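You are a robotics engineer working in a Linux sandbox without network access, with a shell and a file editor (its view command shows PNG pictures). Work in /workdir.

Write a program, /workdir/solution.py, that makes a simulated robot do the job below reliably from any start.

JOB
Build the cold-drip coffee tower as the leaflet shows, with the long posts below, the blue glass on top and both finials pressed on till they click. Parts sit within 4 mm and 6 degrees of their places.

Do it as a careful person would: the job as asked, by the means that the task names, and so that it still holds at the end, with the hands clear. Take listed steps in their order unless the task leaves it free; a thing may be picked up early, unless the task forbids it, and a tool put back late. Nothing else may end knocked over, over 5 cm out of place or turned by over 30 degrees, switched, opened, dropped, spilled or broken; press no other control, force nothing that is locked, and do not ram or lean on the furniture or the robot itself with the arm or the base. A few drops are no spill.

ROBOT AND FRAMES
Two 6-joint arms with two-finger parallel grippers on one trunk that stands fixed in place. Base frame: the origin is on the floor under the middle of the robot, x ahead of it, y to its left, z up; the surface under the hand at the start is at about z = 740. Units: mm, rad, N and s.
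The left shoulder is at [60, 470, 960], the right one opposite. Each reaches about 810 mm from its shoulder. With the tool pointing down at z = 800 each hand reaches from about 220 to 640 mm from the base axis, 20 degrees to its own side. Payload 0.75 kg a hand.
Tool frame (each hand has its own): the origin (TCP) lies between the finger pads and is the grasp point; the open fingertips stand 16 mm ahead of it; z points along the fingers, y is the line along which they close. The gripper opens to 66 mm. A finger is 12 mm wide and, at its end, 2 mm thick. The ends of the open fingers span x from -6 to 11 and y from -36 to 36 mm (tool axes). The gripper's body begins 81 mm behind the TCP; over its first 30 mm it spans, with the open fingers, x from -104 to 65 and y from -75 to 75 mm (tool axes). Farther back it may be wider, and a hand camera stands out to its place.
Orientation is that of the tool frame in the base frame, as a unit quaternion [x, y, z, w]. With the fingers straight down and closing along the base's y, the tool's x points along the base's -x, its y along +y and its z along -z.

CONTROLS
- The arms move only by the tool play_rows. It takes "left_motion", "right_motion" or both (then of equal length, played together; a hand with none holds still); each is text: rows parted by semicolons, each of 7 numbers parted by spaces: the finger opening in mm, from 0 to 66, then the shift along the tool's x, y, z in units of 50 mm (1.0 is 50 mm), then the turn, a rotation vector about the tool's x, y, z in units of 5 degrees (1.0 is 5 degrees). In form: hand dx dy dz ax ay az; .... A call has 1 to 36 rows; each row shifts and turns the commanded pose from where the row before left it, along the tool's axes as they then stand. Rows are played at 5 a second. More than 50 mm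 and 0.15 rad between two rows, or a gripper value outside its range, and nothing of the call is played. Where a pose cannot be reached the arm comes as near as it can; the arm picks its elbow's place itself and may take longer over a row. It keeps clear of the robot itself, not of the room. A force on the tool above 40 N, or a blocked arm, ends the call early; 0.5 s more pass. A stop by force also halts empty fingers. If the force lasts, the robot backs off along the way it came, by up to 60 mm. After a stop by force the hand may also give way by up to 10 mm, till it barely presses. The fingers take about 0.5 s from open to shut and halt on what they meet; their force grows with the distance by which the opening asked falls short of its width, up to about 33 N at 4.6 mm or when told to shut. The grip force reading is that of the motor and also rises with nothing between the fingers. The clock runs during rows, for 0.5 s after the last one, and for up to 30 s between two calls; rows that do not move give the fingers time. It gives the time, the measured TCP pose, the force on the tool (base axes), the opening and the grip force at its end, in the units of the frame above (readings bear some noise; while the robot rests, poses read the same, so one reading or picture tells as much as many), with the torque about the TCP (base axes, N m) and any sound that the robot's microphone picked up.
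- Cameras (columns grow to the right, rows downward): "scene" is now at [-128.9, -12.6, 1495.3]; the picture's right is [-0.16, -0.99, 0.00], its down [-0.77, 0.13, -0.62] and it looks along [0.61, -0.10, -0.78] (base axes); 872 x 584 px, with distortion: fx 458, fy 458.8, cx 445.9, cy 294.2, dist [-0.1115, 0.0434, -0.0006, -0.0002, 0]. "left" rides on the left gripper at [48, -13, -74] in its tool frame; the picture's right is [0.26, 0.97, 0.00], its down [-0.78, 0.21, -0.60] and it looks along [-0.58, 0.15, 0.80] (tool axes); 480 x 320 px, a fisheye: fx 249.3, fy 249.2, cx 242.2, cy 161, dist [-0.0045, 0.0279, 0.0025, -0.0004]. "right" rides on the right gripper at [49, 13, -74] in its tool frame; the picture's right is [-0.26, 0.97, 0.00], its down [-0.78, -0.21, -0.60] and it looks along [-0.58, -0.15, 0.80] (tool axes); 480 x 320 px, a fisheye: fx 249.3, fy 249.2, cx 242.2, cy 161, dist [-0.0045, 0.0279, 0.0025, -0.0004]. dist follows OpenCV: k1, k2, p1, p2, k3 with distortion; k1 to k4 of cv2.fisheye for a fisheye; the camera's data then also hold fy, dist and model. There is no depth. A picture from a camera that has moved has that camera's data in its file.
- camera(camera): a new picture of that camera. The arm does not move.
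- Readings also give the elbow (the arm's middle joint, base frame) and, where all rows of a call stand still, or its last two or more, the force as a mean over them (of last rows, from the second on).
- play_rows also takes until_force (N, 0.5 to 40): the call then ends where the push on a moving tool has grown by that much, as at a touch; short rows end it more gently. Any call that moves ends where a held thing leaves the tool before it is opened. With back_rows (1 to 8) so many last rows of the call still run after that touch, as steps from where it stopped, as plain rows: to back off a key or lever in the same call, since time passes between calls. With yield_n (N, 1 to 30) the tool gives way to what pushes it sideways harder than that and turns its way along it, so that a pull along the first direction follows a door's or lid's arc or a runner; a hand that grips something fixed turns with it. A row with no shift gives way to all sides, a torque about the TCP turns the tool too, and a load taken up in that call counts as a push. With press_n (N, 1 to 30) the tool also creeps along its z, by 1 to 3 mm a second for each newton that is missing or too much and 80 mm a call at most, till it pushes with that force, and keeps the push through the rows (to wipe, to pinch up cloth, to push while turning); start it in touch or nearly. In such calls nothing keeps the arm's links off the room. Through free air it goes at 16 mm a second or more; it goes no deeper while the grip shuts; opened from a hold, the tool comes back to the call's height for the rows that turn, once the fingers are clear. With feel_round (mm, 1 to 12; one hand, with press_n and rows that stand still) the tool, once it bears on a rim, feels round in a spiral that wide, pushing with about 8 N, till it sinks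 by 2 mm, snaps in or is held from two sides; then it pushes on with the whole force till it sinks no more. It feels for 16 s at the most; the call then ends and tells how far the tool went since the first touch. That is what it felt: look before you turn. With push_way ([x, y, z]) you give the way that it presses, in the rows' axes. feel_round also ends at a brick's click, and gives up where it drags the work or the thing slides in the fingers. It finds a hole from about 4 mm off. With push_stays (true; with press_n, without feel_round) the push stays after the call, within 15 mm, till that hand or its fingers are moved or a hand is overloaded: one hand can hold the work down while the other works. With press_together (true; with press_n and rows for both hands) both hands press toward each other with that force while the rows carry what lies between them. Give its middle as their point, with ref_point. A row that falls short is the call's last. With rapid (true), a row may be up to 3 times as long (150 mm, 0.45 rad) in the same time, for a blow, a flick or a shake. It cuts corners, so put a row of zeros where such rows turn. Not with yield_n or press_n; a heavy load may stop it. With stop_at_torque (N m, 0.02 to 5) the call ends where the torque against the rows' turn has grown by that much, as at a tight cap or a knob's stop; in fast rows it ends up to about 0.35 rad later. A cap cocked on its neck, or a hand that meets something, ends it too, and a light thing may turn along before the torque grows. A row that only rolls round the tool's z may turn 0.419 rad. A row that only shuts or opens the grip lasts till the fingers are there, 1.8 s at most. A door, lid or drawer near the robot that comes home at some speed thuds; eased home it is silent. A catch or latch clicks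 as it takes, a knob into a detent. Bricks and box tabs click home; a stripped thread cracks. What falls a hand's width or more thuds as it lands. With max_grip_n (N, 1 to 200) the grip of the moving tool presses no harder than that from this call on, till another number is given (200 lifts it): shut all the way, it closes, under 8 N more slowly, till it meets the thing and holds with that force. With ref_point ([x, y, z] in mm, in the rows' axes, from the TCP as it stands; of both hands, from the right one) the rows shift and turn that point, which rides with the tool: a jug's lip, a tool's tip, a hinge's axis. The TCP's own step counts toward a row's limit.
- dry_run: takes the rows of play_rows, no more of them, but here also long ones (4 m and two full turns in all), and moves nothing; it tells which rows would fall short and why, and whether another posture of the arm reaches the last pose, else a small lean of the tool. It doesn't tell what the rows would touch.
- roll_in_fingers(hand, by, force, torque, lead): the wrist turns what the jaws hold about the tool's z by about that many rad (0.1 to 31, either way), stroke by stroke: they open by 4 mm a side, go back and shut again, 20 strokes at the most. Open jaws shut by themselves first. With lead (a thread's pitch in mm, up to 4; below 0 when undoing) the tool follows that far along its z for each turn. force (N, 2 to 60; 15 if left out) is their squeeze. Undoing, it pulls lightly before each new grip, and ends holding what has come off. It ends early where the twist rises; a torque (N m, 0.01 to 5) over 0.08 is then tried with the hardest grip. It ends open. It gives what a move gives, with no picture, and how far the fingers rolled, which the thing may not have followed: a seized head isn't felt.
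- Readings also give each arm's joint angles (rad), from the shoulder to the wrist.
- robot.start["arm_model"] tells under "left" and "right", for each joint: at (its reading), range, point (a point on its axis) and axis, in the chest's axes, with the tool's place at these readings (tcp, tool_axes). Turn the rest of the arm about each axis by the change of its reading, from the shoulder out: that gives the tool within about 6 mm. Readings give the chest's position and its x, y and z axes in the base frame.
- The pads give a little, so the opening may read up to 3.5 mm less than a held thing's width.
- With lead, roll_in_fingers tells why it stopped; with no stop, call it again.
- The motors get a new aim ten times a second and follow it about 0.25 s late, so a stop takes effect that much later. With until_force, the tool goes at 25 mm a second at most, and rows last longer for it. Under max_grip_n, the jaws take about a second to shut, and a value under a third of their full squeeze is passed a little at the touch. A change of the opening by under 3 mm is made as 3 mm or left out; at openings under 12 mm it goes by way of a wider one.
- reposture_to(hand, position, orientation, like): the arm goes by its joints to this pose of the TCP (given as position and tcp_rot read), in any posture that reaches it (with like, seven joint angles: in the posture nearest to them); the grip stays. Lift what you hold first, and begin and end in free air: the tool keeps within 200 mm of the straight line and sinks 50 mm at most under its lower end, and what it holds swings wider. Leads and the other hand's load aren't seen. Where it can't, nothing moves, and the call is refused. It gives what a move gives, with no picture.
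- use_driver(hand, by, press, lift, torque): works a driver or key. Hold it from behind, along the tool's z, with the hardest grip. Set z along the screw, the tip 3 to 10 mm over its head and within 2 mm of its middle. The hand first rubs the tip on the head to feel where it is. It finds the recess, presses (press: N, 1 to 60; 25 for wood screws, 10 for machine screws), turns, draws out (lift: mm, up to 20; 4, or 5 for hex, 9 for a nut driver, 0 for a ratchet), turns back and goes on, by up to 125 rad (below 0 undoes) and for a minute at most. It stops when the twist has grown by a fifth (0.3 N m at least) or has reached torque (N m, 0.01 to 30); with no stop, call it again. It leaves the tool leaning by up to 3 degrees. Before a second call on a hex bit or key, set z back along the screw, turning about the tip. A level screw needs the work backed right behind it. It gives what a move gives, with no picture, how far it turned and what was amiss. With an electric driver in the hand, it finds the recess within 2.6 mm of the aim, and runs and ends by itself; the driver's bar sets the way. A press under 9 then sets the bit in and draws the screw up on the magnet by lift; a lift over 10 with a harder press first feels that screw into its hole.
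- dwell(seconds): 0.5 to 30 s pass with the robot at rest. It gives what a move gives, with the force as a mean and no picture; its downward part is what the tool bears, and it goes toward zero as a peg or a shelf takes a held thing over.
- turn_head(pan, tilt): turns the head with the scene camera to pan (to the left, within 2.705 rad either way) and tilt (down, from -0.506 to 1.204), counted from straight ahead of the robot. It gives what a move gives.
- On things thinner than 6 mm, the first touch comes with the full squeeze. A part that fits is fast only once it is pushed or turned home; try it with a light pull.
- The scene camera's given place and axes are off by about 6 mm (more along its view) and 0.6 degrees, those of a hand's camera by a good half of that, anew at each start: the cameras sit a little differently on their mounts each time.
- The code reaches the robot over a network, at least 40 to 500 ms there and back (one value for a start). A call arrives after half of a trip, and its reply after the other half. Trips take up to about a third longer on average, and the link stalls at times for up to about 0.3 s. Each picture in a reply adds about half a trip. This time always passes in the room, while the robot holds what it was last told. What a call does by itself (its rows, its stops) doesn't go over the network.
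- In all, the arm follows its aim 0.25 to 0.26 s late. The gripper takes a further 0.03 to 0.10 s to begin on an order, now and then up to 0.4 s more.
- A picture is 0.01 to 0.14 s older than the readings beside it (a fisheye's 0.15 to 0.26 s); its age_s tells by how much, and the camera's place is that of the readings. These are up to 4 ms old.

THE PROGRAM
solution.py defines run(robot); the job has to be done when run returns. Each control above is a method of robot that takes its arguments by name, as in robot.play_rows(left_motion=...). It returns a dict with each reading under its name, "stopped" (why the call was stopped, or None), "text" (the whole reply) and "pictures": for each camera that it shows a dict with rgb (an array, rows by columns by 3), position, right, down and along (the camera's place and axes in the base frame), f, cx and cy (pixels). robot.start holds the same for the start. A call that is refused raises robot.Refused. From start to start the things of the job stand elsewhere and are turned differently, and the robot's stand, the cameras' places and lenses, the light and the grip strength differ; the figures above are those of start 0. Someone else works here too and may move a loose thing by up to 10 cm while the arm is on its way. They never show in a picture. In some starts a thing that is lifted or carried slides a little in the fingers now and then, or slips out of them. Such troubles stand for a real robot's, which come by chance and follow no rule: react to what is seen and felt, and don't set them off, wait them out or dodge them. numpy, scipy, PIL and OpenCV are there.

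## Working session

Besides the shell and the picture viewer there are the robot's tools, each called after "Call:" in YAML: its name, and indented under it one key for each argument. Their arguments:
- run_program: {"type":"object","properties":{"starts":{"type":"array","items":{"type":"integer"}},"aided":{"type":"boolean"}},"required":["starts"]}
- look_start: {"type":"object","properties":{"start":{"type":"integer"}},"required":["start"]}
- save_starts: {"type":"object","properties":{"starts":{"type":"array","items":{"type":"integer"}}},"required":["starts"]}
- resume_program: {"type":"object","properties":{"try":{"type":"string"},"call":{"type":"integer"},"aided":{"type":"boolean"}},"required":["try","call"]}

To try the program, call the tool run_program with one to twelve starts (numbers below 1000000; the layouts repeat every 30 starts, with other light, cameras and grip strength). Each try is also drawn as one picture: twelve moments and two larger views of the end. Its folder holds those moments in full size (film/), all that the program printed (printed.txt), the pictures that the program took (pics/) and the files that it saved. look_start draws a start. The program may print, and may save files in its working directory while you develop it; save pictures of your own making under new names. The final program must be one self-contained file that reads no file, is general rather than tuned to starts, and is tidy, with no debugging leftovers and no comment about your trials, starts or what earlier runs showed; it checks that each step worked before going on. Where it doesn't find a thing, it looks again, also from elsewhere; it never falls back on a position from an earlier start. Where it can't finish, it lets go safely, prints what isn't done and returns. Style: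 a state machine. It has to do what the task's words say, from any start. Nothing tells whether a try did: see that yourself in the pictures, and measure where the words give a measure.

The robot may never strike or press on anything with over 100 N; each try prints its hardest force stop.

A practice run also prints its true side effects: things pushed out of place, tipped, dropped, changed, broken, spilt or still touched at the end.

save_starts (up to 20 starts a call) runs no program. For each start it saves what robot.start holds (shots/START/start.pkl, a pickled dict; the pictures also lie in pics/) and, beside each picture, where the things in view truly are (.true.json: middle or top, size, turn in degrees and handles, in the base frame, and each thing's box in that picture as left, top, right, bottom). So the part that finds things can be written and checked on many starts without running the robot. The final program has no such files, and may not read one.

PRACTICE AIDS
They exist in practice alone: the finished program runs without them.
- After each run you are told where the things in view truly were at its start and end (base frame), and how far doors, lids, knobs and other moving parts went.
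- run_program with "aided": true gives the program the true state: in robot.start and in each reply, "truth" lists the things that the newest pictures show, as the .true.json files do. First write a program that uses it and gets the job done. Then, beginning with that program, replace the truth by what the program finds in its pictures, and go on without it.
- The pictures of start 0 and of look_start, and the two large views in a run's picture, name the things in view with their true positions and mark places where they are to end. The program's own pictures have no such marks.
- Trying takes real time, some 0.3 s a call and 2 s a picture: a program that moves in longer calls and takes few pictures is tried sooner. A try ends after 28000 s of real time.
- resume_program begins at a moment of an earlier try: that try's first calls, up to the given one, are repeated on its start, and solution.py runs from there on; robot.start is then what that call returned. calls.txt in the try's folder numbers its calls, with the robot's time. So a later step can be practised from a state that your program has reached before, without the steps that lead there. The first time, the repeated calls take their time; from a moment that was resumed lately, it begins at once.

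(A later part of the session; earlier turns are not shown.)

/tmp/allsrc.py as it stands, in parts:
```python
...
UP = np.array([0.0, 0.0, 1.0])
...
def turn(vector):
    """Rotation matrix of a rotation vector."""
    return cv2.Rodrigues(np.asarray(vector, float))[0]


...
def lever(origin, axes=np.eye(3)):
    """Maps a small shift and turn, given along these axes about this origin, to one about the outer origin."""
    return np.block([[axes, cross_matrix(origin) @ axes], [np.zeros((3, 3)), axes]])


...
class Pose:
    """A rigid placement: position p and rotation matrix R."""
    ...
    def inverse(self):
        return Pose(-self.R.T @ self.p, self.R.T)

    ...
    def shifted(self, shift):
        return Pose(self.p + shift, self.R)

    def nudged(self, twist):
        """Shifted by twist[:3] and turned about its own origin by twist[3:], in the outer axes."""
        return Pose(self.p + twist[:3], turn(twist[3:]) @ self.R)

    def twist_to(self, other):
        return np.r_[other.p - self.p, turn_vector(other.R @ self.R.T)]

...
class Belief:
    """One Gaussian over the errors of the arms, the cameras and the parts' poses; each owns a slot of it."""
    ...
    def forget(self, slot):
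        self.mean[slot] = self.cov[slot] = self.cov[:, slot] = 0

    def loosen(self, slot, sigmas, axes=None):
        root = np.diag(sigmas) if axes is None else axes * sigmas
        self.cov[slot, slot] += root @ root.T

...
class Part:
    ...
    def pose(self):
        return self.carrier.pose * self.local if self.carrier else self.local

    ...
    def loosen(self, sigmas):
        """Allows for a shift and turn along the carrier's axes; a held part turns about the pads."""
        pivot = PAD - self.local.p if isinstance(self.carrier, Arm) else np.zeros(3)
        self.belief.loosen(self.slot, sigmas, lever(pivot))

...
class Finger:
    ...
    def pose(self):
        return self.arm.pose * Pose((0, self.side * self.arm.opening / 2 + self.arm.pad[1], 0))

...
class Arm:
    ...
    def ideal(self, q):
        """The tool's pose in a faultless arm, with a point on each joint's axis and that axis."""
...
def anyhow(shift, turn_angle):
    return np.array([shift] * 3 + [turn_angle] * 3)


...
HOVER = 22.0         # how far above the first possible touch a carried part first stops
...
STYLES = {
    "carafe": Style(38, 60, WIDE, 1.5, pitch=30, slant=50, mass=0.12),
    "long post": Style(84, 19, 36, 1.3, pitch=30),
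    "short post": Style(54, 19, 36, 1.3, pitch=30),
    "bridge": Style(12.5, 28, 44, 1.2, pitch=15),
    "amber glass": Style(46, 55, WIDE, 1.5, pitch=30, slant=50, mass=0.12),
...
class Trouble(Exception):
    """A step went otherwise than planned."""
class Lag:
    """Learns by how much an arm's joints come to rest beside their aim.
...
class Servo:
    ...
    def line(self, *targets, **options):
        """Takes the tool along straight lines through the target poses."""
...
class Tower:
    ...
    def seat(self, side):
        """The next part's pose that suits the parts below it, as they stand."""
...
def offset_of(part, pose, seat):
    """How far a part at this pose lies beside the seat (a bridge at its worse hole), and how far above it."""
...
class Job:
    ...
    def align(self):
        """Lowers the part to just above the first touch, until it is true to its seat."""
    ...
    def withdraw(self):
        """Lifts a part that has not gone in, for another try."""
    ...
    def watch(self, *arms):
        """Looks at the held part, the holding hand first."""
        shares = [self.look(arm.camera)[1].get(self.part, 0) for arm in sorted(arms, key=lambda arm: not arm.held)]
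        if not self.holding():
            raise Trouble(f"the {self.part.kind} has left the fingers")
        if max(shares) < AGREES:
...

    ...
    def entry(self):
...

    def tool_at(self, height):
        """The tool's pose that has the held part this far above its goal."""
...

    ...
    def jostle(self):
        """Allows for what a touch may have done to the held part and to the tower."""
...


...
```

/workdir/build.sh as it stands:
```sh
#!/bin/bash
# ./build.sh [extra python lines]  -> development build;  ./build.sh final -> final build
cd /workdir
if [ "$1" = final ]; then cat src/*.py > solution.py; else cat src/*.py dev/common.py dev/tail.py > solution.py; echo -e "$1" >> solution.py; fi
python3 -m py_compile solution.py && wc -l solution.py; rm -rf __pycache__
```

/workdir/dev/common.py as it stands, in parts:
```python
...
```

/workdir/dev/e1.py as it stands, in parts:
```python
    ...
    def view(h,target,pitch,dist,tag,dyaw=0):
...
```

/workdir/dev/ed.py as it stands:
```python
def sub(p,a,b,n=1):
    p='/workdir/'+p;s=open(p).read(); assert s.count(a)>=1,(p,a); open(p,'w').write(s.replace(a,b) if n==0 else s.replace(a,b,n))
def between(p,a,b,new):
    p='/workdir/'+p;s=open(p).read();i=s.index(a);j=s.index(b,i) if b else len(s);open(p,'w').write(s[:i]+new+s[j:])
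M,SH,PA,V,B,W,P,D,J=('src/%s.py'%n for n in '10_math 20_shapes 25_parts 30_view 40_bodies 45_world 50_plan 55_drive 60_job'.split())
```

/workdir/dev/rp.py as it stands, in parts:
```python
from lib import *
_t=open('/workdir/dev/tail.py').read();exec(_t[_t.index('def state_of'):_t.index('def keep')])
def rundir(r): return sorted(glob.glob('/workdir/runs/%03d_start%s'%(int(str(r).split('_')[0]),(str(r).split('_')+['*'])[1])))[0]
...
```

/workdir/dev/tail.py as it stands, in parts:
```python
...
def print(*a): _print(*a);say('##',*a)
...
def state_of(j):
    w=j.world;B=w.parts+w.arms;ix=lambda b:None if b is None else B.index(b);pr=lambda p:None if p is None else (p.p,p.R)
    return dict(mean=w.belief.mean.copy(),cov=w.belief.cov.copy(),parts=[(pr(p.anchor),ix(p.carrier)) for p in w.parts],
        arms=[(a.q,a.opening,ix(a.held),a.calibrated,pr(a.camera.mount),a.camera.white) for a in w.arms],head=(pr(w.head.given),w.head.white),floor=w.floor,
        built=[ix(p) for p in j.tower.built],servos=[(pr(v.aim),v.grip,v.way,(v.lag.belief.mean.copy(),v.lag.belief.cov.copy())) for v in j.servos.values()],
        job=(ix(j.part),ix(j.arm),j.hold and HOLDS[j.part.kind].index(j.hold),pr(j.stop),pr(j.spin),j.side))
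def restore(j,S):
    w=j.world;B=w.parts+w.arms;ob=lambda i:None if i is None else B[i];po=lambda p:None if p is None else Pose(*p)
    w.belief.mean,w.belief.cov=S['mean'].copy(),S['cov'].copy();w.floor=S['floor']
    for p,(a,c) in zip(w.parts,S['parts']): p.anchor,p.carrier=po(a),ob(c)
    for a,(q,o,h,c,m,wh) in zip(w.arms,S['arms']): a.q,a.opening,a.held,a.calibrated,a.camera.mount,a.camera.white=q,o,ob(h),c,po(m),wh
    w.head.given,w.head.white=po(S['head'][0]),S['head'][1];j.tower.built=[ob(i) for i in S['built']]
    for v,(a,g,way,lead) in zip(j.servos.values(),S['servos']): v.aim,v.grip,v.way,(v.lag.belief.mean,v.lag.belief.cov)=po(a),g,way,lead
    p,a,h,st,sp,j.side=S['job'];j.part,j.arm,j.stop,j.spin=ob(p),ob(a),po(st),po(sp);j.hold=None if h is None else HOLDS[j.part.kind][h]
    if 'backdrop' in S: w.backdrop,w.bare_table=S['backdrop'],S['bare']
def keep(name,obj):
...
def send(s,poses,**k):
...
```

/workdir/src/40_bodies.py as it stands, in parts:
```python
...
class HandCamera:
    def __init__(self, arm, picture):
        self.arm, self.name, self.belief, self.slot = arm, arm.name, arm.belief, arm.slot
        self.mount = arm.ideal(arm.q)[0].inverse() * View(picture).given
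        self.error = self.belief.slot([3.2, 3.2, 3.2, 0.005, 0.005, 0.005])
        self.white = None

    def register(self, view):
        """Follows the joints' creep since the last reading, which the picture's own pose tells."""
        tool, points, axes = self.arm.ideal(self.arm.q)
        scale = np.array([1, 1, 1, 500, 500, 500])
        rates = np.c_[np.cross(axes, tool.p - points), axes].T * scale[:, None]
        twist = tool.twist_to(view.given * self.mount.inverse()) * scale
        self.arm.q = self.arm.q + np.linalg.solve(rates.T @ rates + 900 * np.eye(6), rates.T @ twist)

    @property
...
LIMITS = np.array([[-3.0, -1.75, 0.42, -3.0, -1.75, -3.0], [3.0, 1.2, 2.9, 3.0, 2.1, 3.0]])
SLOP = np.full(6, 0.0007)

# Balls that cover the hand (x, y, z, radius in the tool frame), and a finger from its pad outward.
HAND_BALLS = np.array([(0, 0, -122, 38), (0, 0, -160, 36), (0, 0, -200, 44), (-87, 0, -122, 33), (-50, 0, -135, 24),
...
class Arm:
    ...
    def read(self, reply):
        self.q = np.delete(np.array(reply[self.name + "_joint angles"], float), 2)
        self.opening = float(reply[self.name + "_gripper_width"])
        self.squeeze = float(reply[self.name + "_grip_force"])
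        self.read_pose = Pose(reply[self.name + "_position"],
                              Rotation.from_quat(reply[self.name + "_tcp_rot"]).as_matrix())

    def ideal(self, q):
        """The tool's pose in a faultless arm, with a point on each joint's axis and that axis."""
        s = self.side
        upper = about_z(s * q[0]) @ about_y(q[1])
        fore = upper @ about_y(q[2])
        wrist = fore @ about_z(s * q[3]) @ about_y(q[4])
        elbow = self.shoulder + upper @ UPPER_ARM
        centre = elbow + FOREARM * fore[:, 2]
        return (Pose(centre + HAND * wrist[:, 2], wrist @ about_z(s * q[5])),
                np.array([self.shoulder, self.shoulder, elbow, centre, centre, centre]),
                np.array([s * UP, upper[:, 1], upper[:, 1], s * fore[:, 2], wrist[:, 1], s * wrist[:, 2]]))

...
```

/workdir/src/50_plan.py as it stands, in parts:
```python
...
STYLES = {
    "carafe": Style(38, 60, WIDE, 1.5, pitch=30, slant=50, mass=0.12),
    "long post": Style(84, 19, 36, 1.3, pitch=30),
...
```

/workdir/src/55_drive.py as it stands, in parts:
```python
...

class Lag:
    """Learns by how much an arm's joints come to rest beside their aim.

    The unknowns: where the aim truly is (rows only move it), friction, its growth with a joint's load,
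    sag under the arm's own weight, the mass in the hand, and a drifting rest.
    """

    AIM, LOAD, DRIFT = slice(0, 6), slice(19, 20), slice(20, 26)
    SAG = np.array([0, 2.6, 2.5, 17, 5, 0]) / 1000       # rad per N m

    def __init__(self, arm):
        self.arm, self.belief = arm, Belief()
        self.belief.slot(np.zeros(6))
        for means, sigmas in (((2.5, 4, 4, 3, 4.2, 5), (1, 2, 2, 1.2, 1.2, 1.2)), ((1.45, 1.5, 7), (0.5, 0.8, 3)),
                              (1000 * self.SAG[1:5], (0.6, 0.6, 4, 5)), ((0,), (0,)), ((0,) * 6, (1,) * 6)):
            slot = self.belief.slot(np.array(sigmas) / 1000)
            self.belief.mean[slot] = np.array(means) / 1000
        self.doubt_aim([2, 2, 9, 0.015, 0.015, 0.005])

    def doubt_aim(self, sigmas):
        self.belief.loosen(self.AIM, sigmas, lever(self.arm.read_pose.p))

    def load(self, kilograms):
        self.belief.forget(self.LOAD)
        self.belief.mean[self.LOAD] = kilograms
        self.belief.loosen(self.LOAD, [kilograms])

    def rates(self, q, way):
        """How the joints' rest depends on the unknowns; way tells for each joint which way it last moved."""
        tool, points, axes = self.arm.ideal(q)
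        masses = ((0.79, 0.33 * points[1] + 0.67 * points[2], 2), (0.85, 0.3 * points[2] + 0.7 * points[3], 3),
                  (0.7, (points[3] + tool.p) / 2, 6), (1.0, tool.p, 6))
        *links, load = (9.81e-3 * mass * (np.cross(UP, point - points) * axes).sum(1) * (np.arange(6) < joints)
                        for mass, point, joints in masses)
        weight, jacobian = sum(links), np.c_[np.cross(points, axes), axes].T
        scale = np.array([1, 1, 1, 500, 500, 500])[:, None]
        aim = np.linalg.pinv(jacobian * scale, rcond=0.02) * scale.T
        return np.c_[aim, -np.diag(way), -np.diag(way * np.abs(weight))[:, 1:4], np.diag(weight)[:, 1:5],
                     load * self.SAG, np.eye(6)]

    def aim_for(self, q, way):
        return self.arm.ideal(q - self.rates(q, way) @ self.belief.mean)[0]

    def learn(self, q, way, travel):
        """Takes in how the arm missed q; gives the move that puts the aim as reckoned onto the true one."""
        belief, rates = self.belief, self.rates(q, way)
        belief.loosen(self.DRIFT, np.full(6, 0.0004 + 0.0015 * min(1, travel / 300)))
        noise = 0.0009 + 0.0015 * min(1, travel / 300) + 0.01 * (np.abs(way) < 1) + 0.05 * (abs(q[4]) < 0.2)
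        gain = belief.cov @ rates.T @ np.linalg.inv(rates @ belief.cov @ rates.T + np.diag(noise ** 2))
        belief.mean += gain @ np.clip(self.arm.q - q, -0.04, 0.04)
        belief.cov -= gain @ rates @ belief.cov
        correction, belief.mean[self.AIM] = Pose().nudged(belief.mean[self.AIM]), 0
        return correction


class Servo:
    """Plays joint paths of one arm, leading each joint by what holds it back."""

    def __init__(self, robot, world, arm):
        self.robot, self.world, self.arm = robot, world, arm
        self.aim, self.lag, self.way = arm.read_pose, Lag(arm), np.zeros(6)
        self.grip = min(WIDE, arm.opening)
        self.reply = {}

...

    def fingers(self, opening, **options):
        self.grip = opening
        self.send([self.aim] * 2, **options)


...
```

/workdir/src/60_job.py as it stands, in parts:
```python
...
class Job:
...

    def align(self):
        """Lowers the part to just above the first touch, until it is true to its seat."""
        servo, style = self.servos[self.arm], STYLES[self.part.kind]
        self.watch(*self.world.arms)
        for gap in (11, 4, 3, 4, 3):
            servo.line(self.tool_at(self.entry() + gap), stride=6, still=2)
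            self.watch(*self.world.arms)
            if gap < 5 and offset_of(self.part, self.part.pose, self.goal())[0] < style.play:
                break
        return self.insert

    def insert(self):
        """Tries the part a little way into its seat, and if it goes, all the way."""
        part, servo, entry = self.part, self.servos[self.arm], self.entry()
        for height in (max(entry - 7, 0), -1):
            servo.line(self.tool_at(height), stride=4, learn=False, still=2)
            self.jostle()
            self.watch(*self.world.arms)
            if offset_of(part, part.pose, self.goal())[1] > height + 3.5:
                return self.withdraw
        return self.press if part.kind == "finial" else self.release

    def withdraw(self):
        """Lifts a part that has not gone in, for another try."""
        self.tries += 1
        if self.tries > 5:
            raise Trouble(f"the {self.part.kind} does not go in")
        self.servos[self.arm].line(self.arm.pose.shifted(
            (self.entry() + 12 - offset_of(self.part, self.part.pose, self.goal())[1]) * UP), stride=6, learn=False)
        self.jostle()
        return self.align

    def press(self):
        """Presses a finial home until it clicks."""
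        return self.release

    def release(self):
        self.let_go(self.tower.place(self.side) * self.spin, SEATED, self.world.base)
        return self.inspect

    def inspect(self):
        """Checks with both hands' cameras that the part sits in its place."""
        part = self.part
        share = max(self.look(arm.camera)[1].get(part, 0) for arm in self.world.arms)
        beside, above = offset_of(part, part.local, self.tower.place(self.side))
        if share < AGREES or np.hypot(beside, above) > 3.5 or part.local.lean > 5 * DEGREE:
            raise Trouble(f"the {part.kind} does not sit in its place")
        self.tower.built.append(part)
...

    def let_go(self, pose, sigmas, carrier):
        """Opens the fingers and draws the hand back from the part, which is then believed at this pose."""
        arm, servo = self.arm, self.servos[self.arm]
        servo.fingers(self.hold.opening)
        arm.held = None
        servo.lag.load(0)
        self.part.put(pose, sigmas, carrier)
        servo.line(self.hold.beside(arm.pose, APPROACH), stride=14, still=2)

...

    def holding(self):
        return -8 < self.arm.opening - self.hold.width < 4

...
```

View /workdir/start0/pics/000_scene.png

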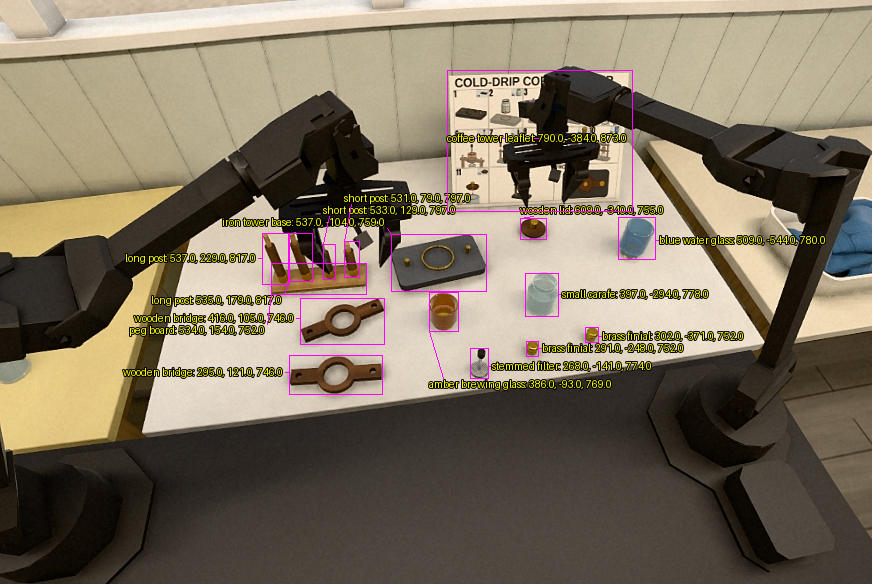

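```bash
cd /workdir && cat > /tmp/e.py <<'EOF'
import sys;sys.path.insert(0,'/workdir/dev')
from ed import *
sub(B,'''        self.error = self.belief.slot([3.2, 3.2, 3.2, 0.005, 0.005, 0.005])
        self.white = None

    def register(self, view):
        """Follows the joints' creep since the last reading, which the picture's own pose tells."""
        tool, points, axes = self.arm.ideal(self.arm.q)
        scale = np.array([1, 1, 1, 500, 500, 500])
        rates = np.c_[np.cross(axes, tool.p - points), axes].T * scale[:, None]
        twist = tool.twist_to(view.given * self.mount.inverse()) * scale
        self.arm.q = self.arm.q + np.linalg.solve(rates.T @ rates + 900 * np.eye(6), rates.T @ twist)
''','''        self.error = self.belief.slot([3.2, 3.2, 3.2, 0.005, 0.005, 0.005])
        self.told, self.count = self.mount, 0        # the mount as the pictures tell it on average
        self.white = None

    def register(self, view):
        """Follows the joints' creep since the last reading, which the picture's own pose tells."""
        tool = self.arm.ideal(self.arm.q)[0]
        self.count += 1
        self.told = self.told.nudged(self.told.twist_to(tool.inverse() * view.given) / self.count)
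        self.arm.adjust(tool.twist_to(view.given * self.told.inverse()), 30)
''')
sub(B,'''                              Rotation.from_quat(reply[self.name + "_tcp_rot"]).as_matrix())
''','''                              Rotation.from_quat(reply[self.name + "_tcp_rot"]).as_matrix())
        self.adjust(self.read_pose.p - self.ideal(self.q)[0].p, 200)

    def adjust(self, twist, damping):
        """Corrects the joints' readings so that the tool makes this small shift, or shift and turn."""
        scale = TURN_LEVER[:len(twist)]
        rates = self.jacobian(self.q)[:len(twist)] * scale[:, None]
        self.q = self.q + np.linalg.solve(rates.T @ rates + damping ** 2 * np.eye(6), rates.T @ (twist * scale))

    def jacobian(self, q):
        tool, points, axes = self.ideal(q)
        return np.c_[np.cross(axes, tool.p - points), axes].T
''')
sub(B,'''SLOP = np.full(6, 0.0007)
''','''SLOP = np.full(6, 0.0007)
TURN_LEVER = np.array([1, 1, 1, 500, 500, 500])       # weighs the turn of a twist against its shift
''')
between(D,'class Lag:','class Servo:','''class Lag:
    """Learns by how much an arm's joints come to rest beside their aim.

    The unknowns: where the aim truly is (rows only move it), friction, its growth with a joint's load,
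    sag under the arm's own weight, and the mass in the hand.
    """

    AIM, LOAD = slice(0, 6), slice(19, 20)
    SAG = np.array([0, 2.6, 2.5, 17, 5, 0]) / 1000       # rad per N m

    def __init__(self, arm):
        self.arm, self.belief = arm, Belief()
        self.belief.slot(np.zeros(6))
        for means, sigmas in (((2.3, 2, 2, 2, 3, 2.5), (1, 1.5, 1.5, 1.2, 1.2, 1.2)), ((1.5, 1.1, 7), (0.5, 0.6, 3)),
                              (1000 * self.SAG[1:5], (0.6, 0.6, 4, 5)), ((0,), (0,))):
            slot = self.belief.slot(np.array(sigmas) / 1000)
            self.belief.mean[slot] = np.array(means) / 1000
        self.doubt_aim([2, 2, 9, 0.015, 0.015, 0.005])

    def doubt_aim(self, sigmas):
        self.belief.loosen(self.AIM, sigmas, lever(self.arm.read_pose.p))

    def load(self, kilograms):
        self.belief.forget(self.LOAD)
        self.belief.mean[self.LOAD] = kilograms
        self.belief.loosen(self.LOAD, [kilograms / 2])

    def rates(self, q, way):
        """How the joints' rest depends on the unknowns; way tells for each joint which way it last moved."""
        tool, points, axes = self.arm.ideal(q)
        masses = ((0.79, 0.33 * points[1] + 0.67 * points[2], 2), (0.85, 0.3 * points[2] + 0.7 * points[3], 3),
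                  (0.7, (points[3] + tool.p) / 2, 6), (1.0, tool.p, 6))
        *links, load = (9.81e-3 * mass * (np.cross(UP, point - points) * axes).sum(1) * (np.arange(6) < joints)
                        for mass, point, joints in masses)
        weight = sum(links)
        return np.c_[self.undo(q) @ lever(-tool.p), -np.diag(way), -np.diag(way * np.abs(weight))[:, 1:4],
                     np.diag(weight)[:, 1:5], load * self.SAG]

    def undo(self, q):
        """The turns of the joints that give the tool a small twist."""
        return np.linalg.pinv(self.arm.jacobian(q) * TURN_LEVER[:, None], rcond=0.02) * TURN_LEVER

    def aim_for(self, q, way):
        return self.arm.ideal(q - self.rates(q, way) @ self.belief.mean)[0]

    def learn(self, q, way, travel):
        """Takes in how the arm missed q; gives the move that puts the aim as reckoned onto the true one."""
        belief, rates = self.belief, self.rates(q, way)
        self.doubt_aim(anyhow(0.1, 0.0002))
        scatter = self.undo(q) * anyhow(0.6, 0.0015)
        noise = 0.0017 + 0.001 * min(1, travel / 300) + 0.01 * (np.abs(way) < 1) + 0.05 * (abs(q[4]) < 0.2)
        spread = rates @ belief.cov @ rates.T + np.diag(noise ** 2) + scatter @ scatter.T
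        gain = belief.cov @ rates.T @ np.linalg.inv(spread)
        belief.mean += gain @ np.clip(self.arm.q - q, -0.04, 0.04)
        belief.cov -= gain @ rates @ belief.cov
        correction, belief.mean[self.AIM] = Pose().nudged(belief.mean[self.AIM]), 0
        return correction


''')
sub(D,'''    def fingers(self, opening, **options):''','''    def push(self, target, newtons):
        """Keeps the tool at the target while it bears straight down with about this force."""
        q = self.arm.joints(target, self.arm.q)
        if q is None:
            raise Trouble(f"the {self.arm.name} arm cannot reach where it is to push")
        torques = -self.arm.jacobian(q)[2] * newtons / 1000
        self.way = np.clip(torques / 0.5, -1, 1)
        goal = self.arm.ideal(q - self.lag.rates(q, self.way) @ self.lag.belief.mean + Lag.SAG * torques)[0]
        self.send([self.aim.nudged(self.aim.twist_to(goal) * k / 4) for k in range(1, 5)] + [goal])

    def fingers(self, opening, **options):''')
between(J,'    def align(self):','    def withdraw(self):','''    def align(self):
        """Lowers the part to just above the first touch, until it is true to its seat."""
        servo, hover = self.servos[self.arm], self.entry() + 7
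        self.watch(*self.world.arms)
        for way in [[hover]] + 3 * [[hover + 14, hover]]:
            servo.line(*map(self.tool_at, way), stride=6, still=2)
            self.watch(*self.world.arms)
            if self.offset()[0] < STYLES[self.part.kind].play:
                break
        return self.insert

    def insert(self):
        """Tries the part a little way into its seat, and if it goes, all the way."""
        stages = [(self.entry() - 8, self.entry() - 3)] * (self.entry() > 10)
        for height, enough in stages + [(-2.5, 2.5)] * (self.part.kind != "finial"):
            if not self.sink(height, enough) and not self.sink(height - 5, enough):
                return self.withdraw
        return self.press if self.part.kind == "finial" else self.release

''')
sub(J,'''(self.entry() + 12 - offset_of(self.part, self.part.pose, self.goal())[1]) * UP)''','''(self.entry() + HOVER - self.offset()[1]) * UP)''')
sub(J,'''        """Presses a finial home until it clicks."""
        return self.release
''','''        """Presses a finial home until it clicks."""
        servo, drift = self.servos[self.arm], np.zeros(3)
        for newtons in (3, 7, 11, 15, 19, 23, 27, 31):
            target = self.tool_at(0)
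            servo.push(target.shifted(-drift), newtons)
            print(newtons, self.arm.pose.p - target.p, servo.reply[self.arm.name + "_wrist_force"], servo.reply["text"])
            drift += 0.6 * (self.arm.pose.p - target.p) * (1, 1, 0)
            self.jostle()
            self.watch(*self.world.arms)
            if "click" in servo.reply["text"]:
                break
        servo.push(self.tool_at(0), 0)
        return self.release
''')
sub(J,'''    def let_go(self, pose, sigmas, carrier):''','''    def sink(self, height, enough):
        """Lowers the held part towards a height above its seat; tells whether it has come low enough."""
        self.servos[self.arm].line(self.tool_at(height), stride=5, learn=False, still=2)
        self.jostle()
        self.watch(*self.world.arms)
        return self.offset()[1] < enough

    def let_go(self, pose, sigmas, carrier):''')
sub(J,'''    def holding(self):''','''    def offset(self):
        return offset_of(self.part, self.part.pose, self.goal())

    def holding(self):''')
for a,b in (('WIDE, 1.5,','WIDE, 2.2,'),('36, 1.3','36, 1.9'),('44, 1.2','44, 1.8'),('32, 2.0','32, 2.5'),('40, 1.0','40, 1.6')): sub(P,a,b,0)
sub('dev/tail.py',"pr(a.camera.mount),a.camera.white) for a in w.arms],","pr(a.camera.mount),a.camera.white) for a in w.arms],told=[(pr(a.camera.told),a.camera.count) for a in w.arms],")
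sub('dev/tail.py',"    if 'backdrop' in S:","""    for v in j.servos.values(): b=v.lag.belief;b.mean,b.cov=b.mean[:20].copy(),b.cov[:20,:20].copy()
    for a,(t,c) in zip(w.arms,S.get('told',[])): a.camera.told,a.camera.count=po(t),c
    if 'backdrop' in S:""")
EOF
python3 /tmp/e.py && ./build.sh "STOP_AT=11\nRESUME=('017_start19','s333_inspect')"; ls runs/017_start19 runs/017_start19/dump | head -30; tail -3 runs/017_start19/calls.txt | cut -c1-300
```

```text
1991 solution.py
runs/017_start19:
calls.txt
dump
film
film.png
out.txt
ov
pics
printed.txt
solution.py

runs/017_start19/dump:
moves.pkl
s204_inspect.pkl
s206_take_stock.pkl
s207_approach.pkl
s207_choose.pkl
s207_look_ahead.pkl
s212_grasp.pkl
s215_carry.pkl
s217_align.pkl
s234_insert.pkl
s237_withdraw.pkl
s238_align.pkl
s246_insert.pkl
s252_release.pkl
s254_inspect.pkl
s256_take_stock.pkl
s257_approach.pkl
s257_choose.pkl
333 495.5 s play_rows
334 495.7 s camera
335 496.6 s camera
```

Call:
resume_program:
  try: "017_start19"
  call: 333
  aided: true

```text
start 19: the program ran to its end; ended at 630 s after 106 calls; force stops 0; side effects: none; picture: runs/019_start19/film.png
truly, at the start (base frame, mm): iron tower base middle [521.0, 15.0, 759.0], turned 172.0 degrees; long post middle [532.0, 325.0, 817.0], turned -94.0 degrees; short post middle [526.0, 226.0, 797.0], turned -94.0 degrees; wooden bridge middle [319.0, 366.0, 746.0], turned -77.0 degrees; long post middle [529.0, 276.0, 817.0], turned -94.0 degrees; short post middle [522.0, 176.0, 797.0], turned -94.0 degrees; wooden bridge middle [430.0, 260.0, 746.0], turned -90.0 degrees; small carafe middle [531.0, -200.0, 778.0], turned 6.0 degrees; amber brewing glass middle [315.0, -69.0, 769.0], turned 42.0 degrees; stemmed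 filter middle [471.0, -97.0, 774.0], turned -97.0 degrees; blue water glass middle [491.0, -295.0, 780.0], turned 47.0 degrees; wooden lid middle [372.0, -167.0, 755.0], turned -33.0 degrees; brass finial middle [366.0, 92.0, 752.0], turned 42.0 degrees; brass finial middle [603.0, 222.0, 752.0], turned -11.0 degrees; peg board middle [527.0, 251.0, 752.0], turned -94.0 degrees
truly, at the end (base frame, mm): iron tower base middle [521.0, 15.0, 759.0], turned 172.0 degrees; long post middle [453.0, 24.0, 827.0], turned -116.0 degrees; short post middle [589.0, 6.0, 924.0], turned -127.0 degrees; wooden bridge middle [521.0, 15.0, 954.0], turned 173.0 degrees; long post middle [589.0, 6.0, 827.0], turned 148.0 degrees; short post middle [453.0, 23.0, 924.0], turned -101.0 degrees; wooden bridge middle [521.0, 14.0, 871.0], turned -8.0 degrees; small carafe middle [521.0, 15.0, 798.0], turned 72.0 degrees; amber brewing glass middle [521.0, 15.0, 886.0], turned 70.0 degrees; stemmed filter middle [522.0, 14.0, 895.0], turned -44.0 degrees; blue water glass middle [491.0, -295.0, 780.0], turned 47.0 degrees; wooden lid middle [372.0, -167.0, 755.0], turned -33.0 degrees; brass finial middle [589.0, 6.0, 973.0], turned 47.0 degrees; brass finial middle [453.0, 23.0, 973.0], turned -27.0 degrees; peg board middle [529.0, 250.0, 752.0], turned -93.0 degrees
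0.124, 0.325]
left_wrist_force: [3.8, -4.8, 21.1]
left_wrist_torque: [0.18, 0.11, -0.01]
left_gripper_width: 20.4
left_grip_force: 33.0
left_joint angles: [0.852, 0.414, 0.0, 1.414, 0.072, 0.607, -0.29]
left_elbow: [175.0, 338.0, 1211.0]
right_position: [377.2, -63.4, 1082.6]
right_tcp_rot: [-0.415, 0.867, 0.146, 0.232]
right_wrist_force: [1.5, 0.5, 0.3]
right_wrist_torque: [0.06, 0.0, 0.0]
right_gripper_width: 65.9
right_grip_force: 0.0
right_joint angles: [0.883, 0.175, 0.0, 1.372, 0.077, 1.044, -0.031]
right_elbow: [129.9, -384.0, 1244.9]
left joints allow a turn about the tool's z of: [2.793, -3.316]
chest position: [-0.2, 0.1, 960.1]
chest axes: [[1.0, 0.0, 0.0003], [0.0, 1.0, 0.0], [-0.0003, 0.0, 1.0]]
head pan, tilt: [-0.101, 0.881]
heard: snap
27 [ 0.3  0.7 -1.7] [4.1, -4.1, 22.6] clock: 618.1
left_position: [446.5, 17.4, 982.4]
left_tcp_rot: [0.488, 0.799, -0.125, 0.327]
left_wrist_force: [4.1, -4.1, 22.6]
left_wrist_torque: [0.05, 0.19, -0.03]
left_gripper_width: 20.4
left_grip_force: 32.7
left_joint angles: [0.852, 0.414, 0.0, 1.421, 0.072, 0.595, -0.29]
left_elbow: [175.0, 338.0, 1211.0]
right_position: [377.0, -63.6, 1082.9]
right_tcp_rot: [-0.415, 0.867, 0.147, 0.233]
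right_wrist_force: [1.5, 1.9, -0.5]
right_wrist_torque: [0.03, 0.03, 0.03]
right_gripper_width: 65.9
right_grip_force: 0.1
right_joint angles: [0.883, 0.175, 0.0, 1.372, 0.077, 1.044, -0.031]
right_elbow: [129.9, -384.0, 1244.9]
left joints allow a turn about the tool's z of: [2.793, -3.316]
chest position: [-0.2, 0.1, 960.1]
chest axes: [[1.0, 0.0, 0.0003], [0.0, 1.0, 0.0], [-0.0003, 0.0, 1.0]]
head pan, tilt: [-0.101, 0.881]
31 [ 0.1 -0.2 -4.6] [4.4, -5.9, 25.9] clock: 621.7
left_position: [445.9, 16.7, 978.3]
left_tcp_rot: [0.487, 0.798, -0.128, 0.332]
left_wrist_force: [4.4, -5.9, 25.9]
left_wrist_torque: [0.2, 0.3, -0.04]
left_gripper_width: 19.2
left_grip_force: 33.4
left_joint angles: [0.852, 0.412, 0.0, 1.442, 0.08, 0.564, -0.297]
left_elbow: [174.9, 338.9, 1210.8]
right_position: [376.9, -63.6, 1083.2]
right_tcp_rot: [-0.415, 0.867, 0.147, 0.233]
right_wrist_force: [2.1, 1.8, -0.7]
right_wrist_torque: [0.03, 0.01, 0.01]
right_gripper_width: 65.9
right_grip_force: 0.1
right_joint angles: [0.883, 0.175, 0.0, 1.372, 0.077, 1.044, -0.031]
right_elbow: [130.0, -385.1, 1244.9]
left joints allow a turn about the tool's z of: [2.793, -3.316]
chest position: [-0.3, 0.1, 960.1]
chest axes: [[1.0, 0.0, 0.0004], [0.0, 1.0, 0.0], [-0.0004, 0.0, 1.0]]
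head pan, tilt: [-0.101, 0.881]
```

```bash
cd /workdir && cut -c1-200 runs/019_start19/out.txt | grep -v '^LOOK_AH\|^CHOOSE\|^TAKE_ST\|^left_\|^right_\|^chest\|^head\|^left j'
```

```text
INSPECT [8] call 333 t 0 real 294 
   334 look L bridg 83 | err [-5.  -7.1  0.2] tilt 0 | mean 93 of 10 
   335 look R bridg 64 | err [-5.5 -6.9  1. ] tilt 0 | mean 81 of 10 finge:54
   seated bridge [-1.2  0.3  0.2] lean 0.2
   336 look S bridg -1 | err [-5.5 -6.9  1. ] tilt 0 | mean 95 of 12 
APPROACH [9] call 336 t 0 real 302 finial left pitch 50 w 21 side 1 stop None at [361.5  86.  740. ]
   337 504s mv L to [331. 119. 799.] err [7.4 4.5 0.6] dq [-20   0  -3  -3   0  -2] F [ 1 -2  3] w 40.0 g 0
   338 look L finia 94 | err [-4.5 -6.   0. ] tilt 0 | mean 87 of 16 
   339 507s mv L to [347. 102. 780.] err [4.3 2.8 0.4] dq [-14   0   0 -14  -2   8] F [-3  4  4] w 40.0 g 0
   340 look L finia 84 | err [-4.5 -6.   0. ] tilt 0 | mean 84 of 15 bridg:51
   341 509s mv L to [360.  89. 764.] err [2.8 2.3 1.2] dq [-10  -2   4 -15  -6  10] F [-4  4  3] w 40.0 g 0
   342 510s mv L to [360.  88. 764.] err [2.8 2.1 0. ] dq [ -9   1   1 -12  -5   5] F [-2  4  3] w 40.0 g 0
GRASP [9] call 342 t 510 real 317 
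   344 513s mv L to [362.  90. 788.] err [ 0.6 -0.4  0.2] dq [ -3   2   0 -19  -6  16] F [ 2 -4 -6] w 20.4 g 34
   345 look L finia 67 off [-217.5   89.9 -195.5] (235.4) sig [1.  1.  0.4] lean 2.0 inhand [-1.5 -0.1 -0.4] | err [-4.6 -6.3  0.3] tilt 2 | mean 79 of 14 bridg:38
CARRY [9] call 345 t 513 real 322 
   346 516s mv R to [ 552.  -89. 1019.] err [ 2.4 -8.2  1. ] dq [-14 -12  17   4  -2  -8] F [11  5 -1] w 65.9 g 0
   347 521s mv L to [ 580.    0. 1017.] err [3.4 2.4 8.4] dq [ -6  -4 -15   0   7  -2] F [ 8 -8  2] w 20.4 g 33
ALIGN [9] call 347 t 521 real 334 
   348 look L finia 55 off [ 3.3  1.2 41.6] (3.6) sig [1.1 0.9 0.6] lean 2.5 inhand [-1.7 -0.2 -0.4] | err [-4.3 -8.2  0.4] tilt 3 | mean 81 of 7 finia:55
   349 look R finia 94 off [ 2.3  1.9 42. ] (3.0) sig [0.4 0.4 0.3] lean 1.8 inhand [-1.4 -0.2 -1.3] | err [-5.2 -7.6  0.8] tilt 3 | mean 90 of 11 finge:45
   350 524s mv L to [ 581.    0. 1002.] err [ 2.5  1.7 -0.6] dq [-4  2 -1  1 -4 -2] F [ 0 -1  1] w 20.4 g 33
   351 look L finia 53 off [ 2.9  1.9 18. ] (3.4) sig [0.4 0.4 0.4] lean 0.3 inhand [-1.4 -0.2 -1.3] | err [-5.5 -8.   1.8] tilt 2 | mean 70 of 5 short:41 finia:53
   352 look R finia 79 off [ 2.5  1.8 17.5] (3.1) sig [0.4 0.4 0.3] lean 0.1 inhand [-1.4 -0.2 -1.2] | err [-5.7 -8.1  1.3] tilt 2 | mean 88 of 11 finge:46
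   353 528s mv L to [ 581.    0. 1002.] err [ 1.7  0.4 -0.8] dq [ -4   5  -7  11   2 -10] F [ 2 -1  3] w 20.4 g 33
   354 look L finia 52 off [ 1.9  0.5 17.1] (2.0) sig [0.4 0.3 0.3] lean 0.3 inhand [-1.4 -0.2 -1.2] | err [-5.2 -8.4  0.9] tilt 2 | mean 73 of 5 short:55 finia:52
   355 look R finia 78 off [ 1.8  0.6 17. ] (1.9) sig [0.3 0.3 0.3] lean 0.5 inhand [-1.4 -0.2 -1.1] | err [-5.4 -8.4  0.8] tilt 2 | mean 88 of 11 finge:40
   356 532s mv L to [ 580.    0. 1002.] err [ 0.9 -0.  -2.6] dq [ -3   4   2  13  -7 -14] F [ 2 -3  2] w 20.4 g 33
   357 look L finia 51 off [ 1.1  0.1 15.7] (1.1) sig [0.3 0.3 0.3] lean 0.1 inhand [-1.4 -0.2 -1.1] | err [-5.1 -7.8  1.5] tilt 2 | mean 76 of 5 finia:51
   358 look R finia 84 off [ 0.9  0.1 15.5] (0.9) sig [0.3 0.3 0.2] lean 0.2 inhand [-1.4 -0.2 -1.1] | err [-5.2 -7.8  1.3] tilt 2 | mean 90 of 11 finge:33
INSERT [9] call 358 t 532 real 361 
   359 535s mv L to [580.   0. 987.] err [1.4 0.3 1.2] dq [ -3   4 -11  11   8 -10] F [ 2 -1  2] w 20.4 g 33
   360 look L finia 35 off [1.3 0.2 4.3] (1.3) sig [1.  0.9 1.1] lean 0.1 inhand [-1.4 -0.2 -1. ] | err [-5.7 -7.7  1.1] tilt 2 | mean 73 of 4 finia:35
   361 look R finia 59 off [1.  0.2 4.5] (1.0) sig [0.5 0.6 0.4] lean 0.2 inhand [-1.6 -0.1 -1.1] | err [-4.7 -7.9  2.3] tilt 2 | mean 86 of 11 finia:59 finge:32
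PRESS [9] call 361 t 535 real 375 
## 3 [0.8 0.5 1.3] [2.9, -2.0, 6.8] clock: 538.0
   363 look L finia 50 off [0.5 0.5 1.6] (0.8) sig [0.9 0.8 0.4] lean 2.2 inhand [-1.7 -0.1 -0.5] | err [-4.7 -7.8  1.4] tilt 2 | mean 80 of 4 finia:50
   364 look R finia 68 off [0.5 0.3 1.6] (0.6) sig [0.5 0.5 0.3] lean 1.5 inhand [-1.7 -0.1 -0.5] | err [-4.8 -8.   1.4] tilt 2 | mean 86 of 10 finge:33
## 7 [ 2.2 -0.3  0.9] [5.5, -5.6, 11.3] clock: 541.0
   366 look L finia 51 off [ 1.8 -0.3  0.7] (1.8) sig [0.9 0.8 0.4] lean 0.9 inhand [-1.8 -0.1 -0.3] | err [-4.4 -8.6  0.5] tilt 3 | mean 81 of 4 finia:51
   367 look R finia 57 off [1.1 0.1 0.9] (1.1) sig [0.5 0.5 0.3] lean 1.1 inhand [-1.7 -0.1 -0.5] | err [-4.7 -8.5  0.7] tilt 3 | mean 85 of 10 finia:57 finge:37
## 11 [0.4 0.2 0.7] [4.2, -3.9, 13.7] clock: 543.9
   369 look L finia 65 off [0.3 0.4 1.3] (0.5) sig [0.9 0.8 0.5] lean 0.2 inhand [-1.8 -0.  -0.6] | err [-4.6 -8.1  1.1] tilt 4 | mean 82 of 4 
   370 look R finia 61 off [0.3 0.3 1.2] (0.4) sig [0.5 0.5 0.3] lean 0.3 inhand [-1.7  0.  -0.8] | err [-5.1 -8.3  1. ] tilt 4 | mean 84 of 10 finge:44
## 15 [-0.4  0.8  0.5] [-2.0, 2.7, 14.2] clock: 546.9
   372 look L finia 62 off [-0.5  0.8  1. ] (0.9) sig [0.9 0.8 0.5] lean 0.5 inhand [-1.7  0.  -0.9] | err [-4.9 -7.7  1.8] tilt 4 | mean 84 of 4 
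   373 look R finia 53 off [-0.2  0.4  0.9] (0.4) sig [0.5 0.5 0.3] lean 0.7 inhand [-1.8  0.1 -0.7] | err [-4.9 -8.   1.7] tilt 4 | mean 82 of 10 finia:53 finge:28
## 19 [-0.1  1.   0.5] [1.4, -0.1, 17.6] clock: 550.0
   375 look L finia 67 off [-0.1  0.7  0.9] (0.8) sig [0.9 0.8 0.5] lean 0.2 inhand [-1.8  0.  -0.6] | err [-4.7 -8.7  1.7] tilt 3 | mean 85 of 4 
   376 look R finia 59 off [-0.1  0.6  0.9] (0.6) sig [0.5 0.6 0.3] lean 0.5 inhand [-1.8  0.  -0.8] | err [-5.  -8.8  1.7] tilt 3 | mean 83 of 10 finia:59 finge:36
   extra 377 {'heard': 'snap'}
## 23 [-0.4  0.9 -0.2] [-4.7, 4.7, 17.7] clock: 552.9
heard: snap
   378 look L finia 45 off [-0.6  0.9  0.3] (1.1) sig [1.  0.8 0.6] lean 0.5 inhand [-1.9  0.  -0.9] | err [-5.3 -8.5  1.1] tilt 1 | mean 80 of 4 finia:45
   379 look R finia 79 off [-0.2  0.6  0.2] (0.6) sig [0.5 0.6 0.4] lean 1.1 inhand [-2.1  0.1 -0.8] | err [-5.2 -8.5  1. ] tilt 1 | mean 86 of 10 finge:28
## 27 [ 0.3 -0.9 -5.2] [6.5, -4.7, 21.3] clock: 556.0
   381 look L finia 51 off [-0.6 -0.4 -1.3] (0.7) sig [1.  0.9 0.4] lean 2.1 inhand [-5.   0.1 -3.4] | err [-4.2 -9.3 -0.6] tilt 1 | mean 85 of 5 finia:51
   382 look R finia 72 off [-0.9  0.  -1.3] (0.9) sig [0.6 0.6 0.3] lean 1.4 inhand [-4.3  0.1 -4.5] | err [-5.3 -8.5 -0.5] tilt 1 | mean 80 of 10 finge:33
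## 31 [ 0.7 -0.9 -1.8] [6.1, -5.5, 24.8] clock: 559.0
   384 look L finia 57 off [ 0.2 -0.5 -1.2] (0.6) sig [1.  0.9 0.4] lean 1.0 inhand [-4.5  0.2 -4.8] | err [-5.1 -8.  -0.4] tilt 1 | mean 82 of 5 finia:57
   385 look R finia 95 off [-0.2 -0.4 -1. ] (0.4) sig [0.6 0.6 0.3] lean 0.4 inhand [-4.7  0.3 -4.8] | err [-5.  -8.2 -0.2] tilt 1 | mean 85 of 10 finge:34
RELEASE [9] call 386 t 562 real 537 
   388 565s mv L to [ 547.   30. 1008.] err [ 0.5  0.3 -0.8] dq [-1  2 -1 -1  1 -2] F [ 7 -8  0] w 40.3 g 0
INSPECT [9] call 388 t 565 real 548 
   389 look L finia 61 | err [-5.5 -8.2 -0.6] tilt 0 | mean 89 of 5 
   390 look R finia 80 | err [-5.9 -7.8 -0.4] tilt 0 | mean 90 of 10 
   seated finial [-0.6 -0.  -1.2] lean 0.2
   391 look S finia 100 | err [-5.9 -7.7 -0.4] tilt 0 | mean 94 of 13 
APPROACH [10] call 391 t 565 real 555 finial left pitch 30 w 21 side -1 stop None at [598.6 214.5 740. ]
   392 573s mv L to [576. 231. 812.] err [ 1.7  0.7 -1.2] dq [-1  5 -5 -7 -3  7] F [ 2 -1  2] w 40.3 g 0
   393 look L finia 97 | err [-4.4 -7.6  0. ] tilt 0 | mean 86 of 5 base:40
   394 575s mv L to [588. 222. 786.] err [ 0.4  0.8 -2.1] dq [-2  5 -3  4  2 -6] F [-7  4  2] w 40.3 g 0
   395 look L finia 97 | err [-4.4 -7.6  0. ] tilt 0 | mean 82 of 5 base:30
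   396 577s mv L to [598. 215. 765.] err [-0.7  1.3 -1.6] dq [ -3   2   1   6   4 -11] F [-8  3  3] w 40.3 g 0
   397 578s mv L to [598. 215. 764.] err [ 1.3 -0.   0.6] dq [-2  1 -4  5  1 -7] F [ 2  0 -2] w 40.3 g 0
GRASP [10] call 397 t 578 real 569 
   399 581s mv L to [599. 214. 791.] err [-0.5  0.  -2.2] dq [ 0  5 -3 -1  4 -2] F [ 7 -3 -5] w 20.4 g 33
   400 look L finia 85 off [ 152.7  197.5 -198.7] (249.6) sig [1.1 0.7 0.6] lean 1.0 inhand [-0.5  0.3  0.7] | err [-3.  -8.4 -0.9] tilt 0 | mean 84 of 5 base:39
CARRY [10] call 400 t 581 real 575 
   401 585s mv R to [ 375.  -63. 1075.] err [ 1.2 -3.2  1.2] dq [-7 -4  1  3  6  0] F [5 6 1] w 65.9 g 0
   402 589s mv L to [ 446.   18. 1020.] err [ 0.7  0.8 -2.6] dq [ -3   4   0   3   2 -10] F [-6  7 -4] w 20.4 g 33
ALIGN [10] call 402 t 589 real 587 
   403 look L finia 77 off [ 0.8  1.1 30.3] (1.4) sig [0.7 0.9 0.6] lean 2.4 inhand [-1.2  0.3  1.6] | err [-3.7 -8.5 -0.9] tilt 1 | mean 85 of 10 filte:16
   404 look R finia 24 off [ 0.8  1.1 30.4] (1.4) sig [0.7 0.8 0.6] lean 2.4 inhand [-1.2  0.3  1.6] | err [-3.6 -8.5 -0.8] tilt 1 | mean 83 of 16 finia:24 filte:50 finge:57
   405 592s mv L to [ 446.   19. 1005.] err [-0.4 -0.4 -0.8] dq [ 1  0  4  1 -4 -5] F [ 7 -9  2] w 20.4 g 33
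   406 look L finia 78 off [-0.5 -0.3 17.3] (0.6) sig [0.6 0.7 0.5] lean 1.0 inhand [-1.3  0.3  1.8] | err [-3.1 -8.7 -0.9] tilt 3 | mean 83 of 10 filte:25
   407 look R finia 27 off [-0.5 -0.3 17.4] (0.6) sig [0.6 0.7 0.5] lean 1.0 inhand [-1.3  0.3  1.8] | err [-3.1 -8.7 -0.8] tilt 3 | mean 84 of 16 finia:27 filte:50 finge:59
INSERT [10] call 407 t 592 real 599 
   408 596s mv L to [445.  19. 990.] err [ 0.9  0.2 -0.6] dq [-1  2 -1 -2  0 -6] F [ 7 -8  1] w 20.4 g 33
   409 look L finia 77 off [0.9 0.4 2.7] (1.0) sig [0.7 0.8 0.5] lean 0.7 inhand [-1.4  0.3  1.9] | err [-3.9 -8.8 -0.5] tilt 4 | mean 88 of 10 
   410 look R finia 59 off [0.1 1.5 3.6] (1.5) sig [0.4 0.5 0.3] lean 1.6 inhand [-0.7  0.2  0.3] | err [-3.9 -7.5  0.4] tilt 4 | mean 86 of 16 finia:59 filte:50 finge:59
PRESS [10] call 410 t 596 real 612 
## 3 [ 1.2 -1.   0.5] [2.0, -3.4, 8.8] clock: 598.7
   412 look L finia 78 off [ 1.2 -0.8  0.2] (1.5) sig [0.7 0.8 0.5] lean 0.8 inhand [-0.9  0.2  0.8] | err [-3.8 -7.9 -0. ] tilt 5 | mean 88 of 10 
   413 look R finia 76 off [ 0.7 -0.1  0.6] (0.7) sig [0.4 0.5 0.3] lean 0.0 inhand [-0.4  0.1 -0. ] | err [-4.4 -7.3  0.4] tilt 5 | mean 85 of 16 filte:56 finge:45
## 7 [ 1.  -0.4  0.3] [4.0, -4.7, 11.3] clock: 601.9
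   415 look L finia 68 off [ 1.  -0.6  0.1] (1.1) sig [0.7 0.8 0.5] lean 1.1 inhand [-0.6  0.1  0.5] | err [-3.9 -8.  -0.1] tilt 2 | mean 87 of 10 filte:53
   416 look R finia 74 off [0.4 0.1 0.4] (0.4) sig [0.5 0.5 0.3] lean 1.7 inhand [-0.3  0.1 -0.3] | err [-4.6 -7.3  0.2] tilt 2 | mean 85 of 16 filte:50 finge:52
## 11 [ 0.4 -0.   0.2] [4.8, -4.4, 14.0] clock: 604.9
   418 look L finia 68 off [ 0.6 -0.2  0. ] (0.6) sig [0.7 0.8 0.5] lean 0.4 inhand [-0.5  0.2  0.2] | err [-4.5 -7.4 -0.2] tilt 3 | mean 88 of 10 
   419 look R finia 77 off [0.2 0.4 0.3] (0.4) sig [0.5 0.5 0.3] lean 0.5 inhand [-0.1  0.1 -0.4] | err [-5.  -6.9  0.1] tilt 3 | mean 85 of 16 filte:50 finge:56
## 15 [0.4 0.5 0.1] [2.5, -5.0, 15.9] clock: 608.3
   421 look L finia 67 off [0.6 0.2 0.1] (0.6) sig [0.7 0.8 0.5] lean 0.2 inhand [-0.4  0.2  0. ] | err [-4.6 -7.1 -0.1] tilt 3 | mean 89 of 11 
   422 look R finia 75 off [0.2 0.6 0.3] (0.7) sig [0.5 0.5 0.3] lean 0.5 inhand [-0.2  0.1 -0.5] | err [-5.  -6.6  0.1] tilt 3 | mean 85 of 16 finge:43
## 19 [ 0.2  0.7 -0.1] [3.4, -5.1, 18.4] clock: 611.5
   424 look L finia 63 off [ 0.4  0.3 -0.2] (0.5) sig [0.7 0.8 0.5] lean 0.4 inhand [-0.5  0.2 -0.1] | err [-4.7 -6.9  0.6] tilt 4 | mean 89 of 11 
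   425 look R finia 81 off [ 0.2  0.6 -0. ] (0.6) sig [0.5 0.5 0.3] lean 0.2 inhand [-0.1  0.1 -0.6] | err [-5.1 -6.4  0.8] tilt 4 | mean 87 of 16 finge:56
   extra 426 {'heard': 'snap'}
## 23 [-0.1  0.4 -1.3] [3.8, -4.8, 21.1] clock: 614.8
heard: snap
   427 look L finia 67 off [-0.2  0.5 -0.9] (0.6) sig [0.7 0.9 0.4] lean 0.2 inhand [-0.1  0.1 -0.8] | err [-4.5 -6.5 -0.1] tilt 1 | mean 89 of 11 
   428 look R finia 66 off [-0.3  0.7 -0.8] (0.8) sig [0.5 0.5 0.3] lean 0.5 inhand [ 0.1  0.1 -1.2] | err [-4.9 -6.1  0. ] tilt 1 | mean 84 of 16 finge:47
## 27 [ 0.3  0.7 -1.7] [4.1, -4.1, 22.6] clock: 618.1
   430 look L finia 61 off [ 0.1  0.4 -0.7] (0.4) sig [0.8 0.9 0.4] lean 0.7 inhand [-0.7  0.  -1.9] | err [-5.5 -6.3  0.1] tilt 0 | mean 87 of 10 
   431 look R finia 80 off [ 0.1  0.4 -0.7] (0.4) sig [0.5 0.5 0.3] lean 1.3 inhand [-0.9  0.  -1.8] | err [-5.4 -6.5  0.1] tilt 0 | mean 84 of 16 filte:50 finge:45
## 31 [ 0.1 -0.2 -4.6] [4.4, -5.9, 25.9] clock: 621.7
   433 look L finia 40 off [ 0.1 -0.1 -4.4] (0.1) sig [0.9 1.2 1.1] lean 0.5 inhand [-0.9  0.  -1.8] | err [-4.5 -6.9 -3.6] tilt 1 | mean 88 of 11 finia:40
   434 look R finia 67 off [-0.1  0.3 -3.7] (0.3) sig [0.6 0.7 0.9] lean 0.8 inhand [-1.1  0.1 -2.6] | err [-4.8 -6.6 -2.9] tilt 1 | mean 83 of 16 filte:56 finge:42
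RELEASE [10] call 435 t 625 real 786 
   437 628s mv L to [ 425.   48. 1022.] err [1.4 0.3 0.5] dq [ -4   1  -1   8  -2 -13] F [ 5 -6  0] w 40.3 g 0
INSPECT [10] call 437 t 628 real 793 
   438 look L finia 90 | err [-5.  -6.6  0.3] tilt 0 | mean 90 of 9 
   439 look R finia 92 | err [-5.2 -6.4  0.4] tilt 0 | mean 90 of 16 
   seated finial [-0.7 -0.3 -0.4] lean 0.2
END real 796 /workdir/runs/019_start19 True
```

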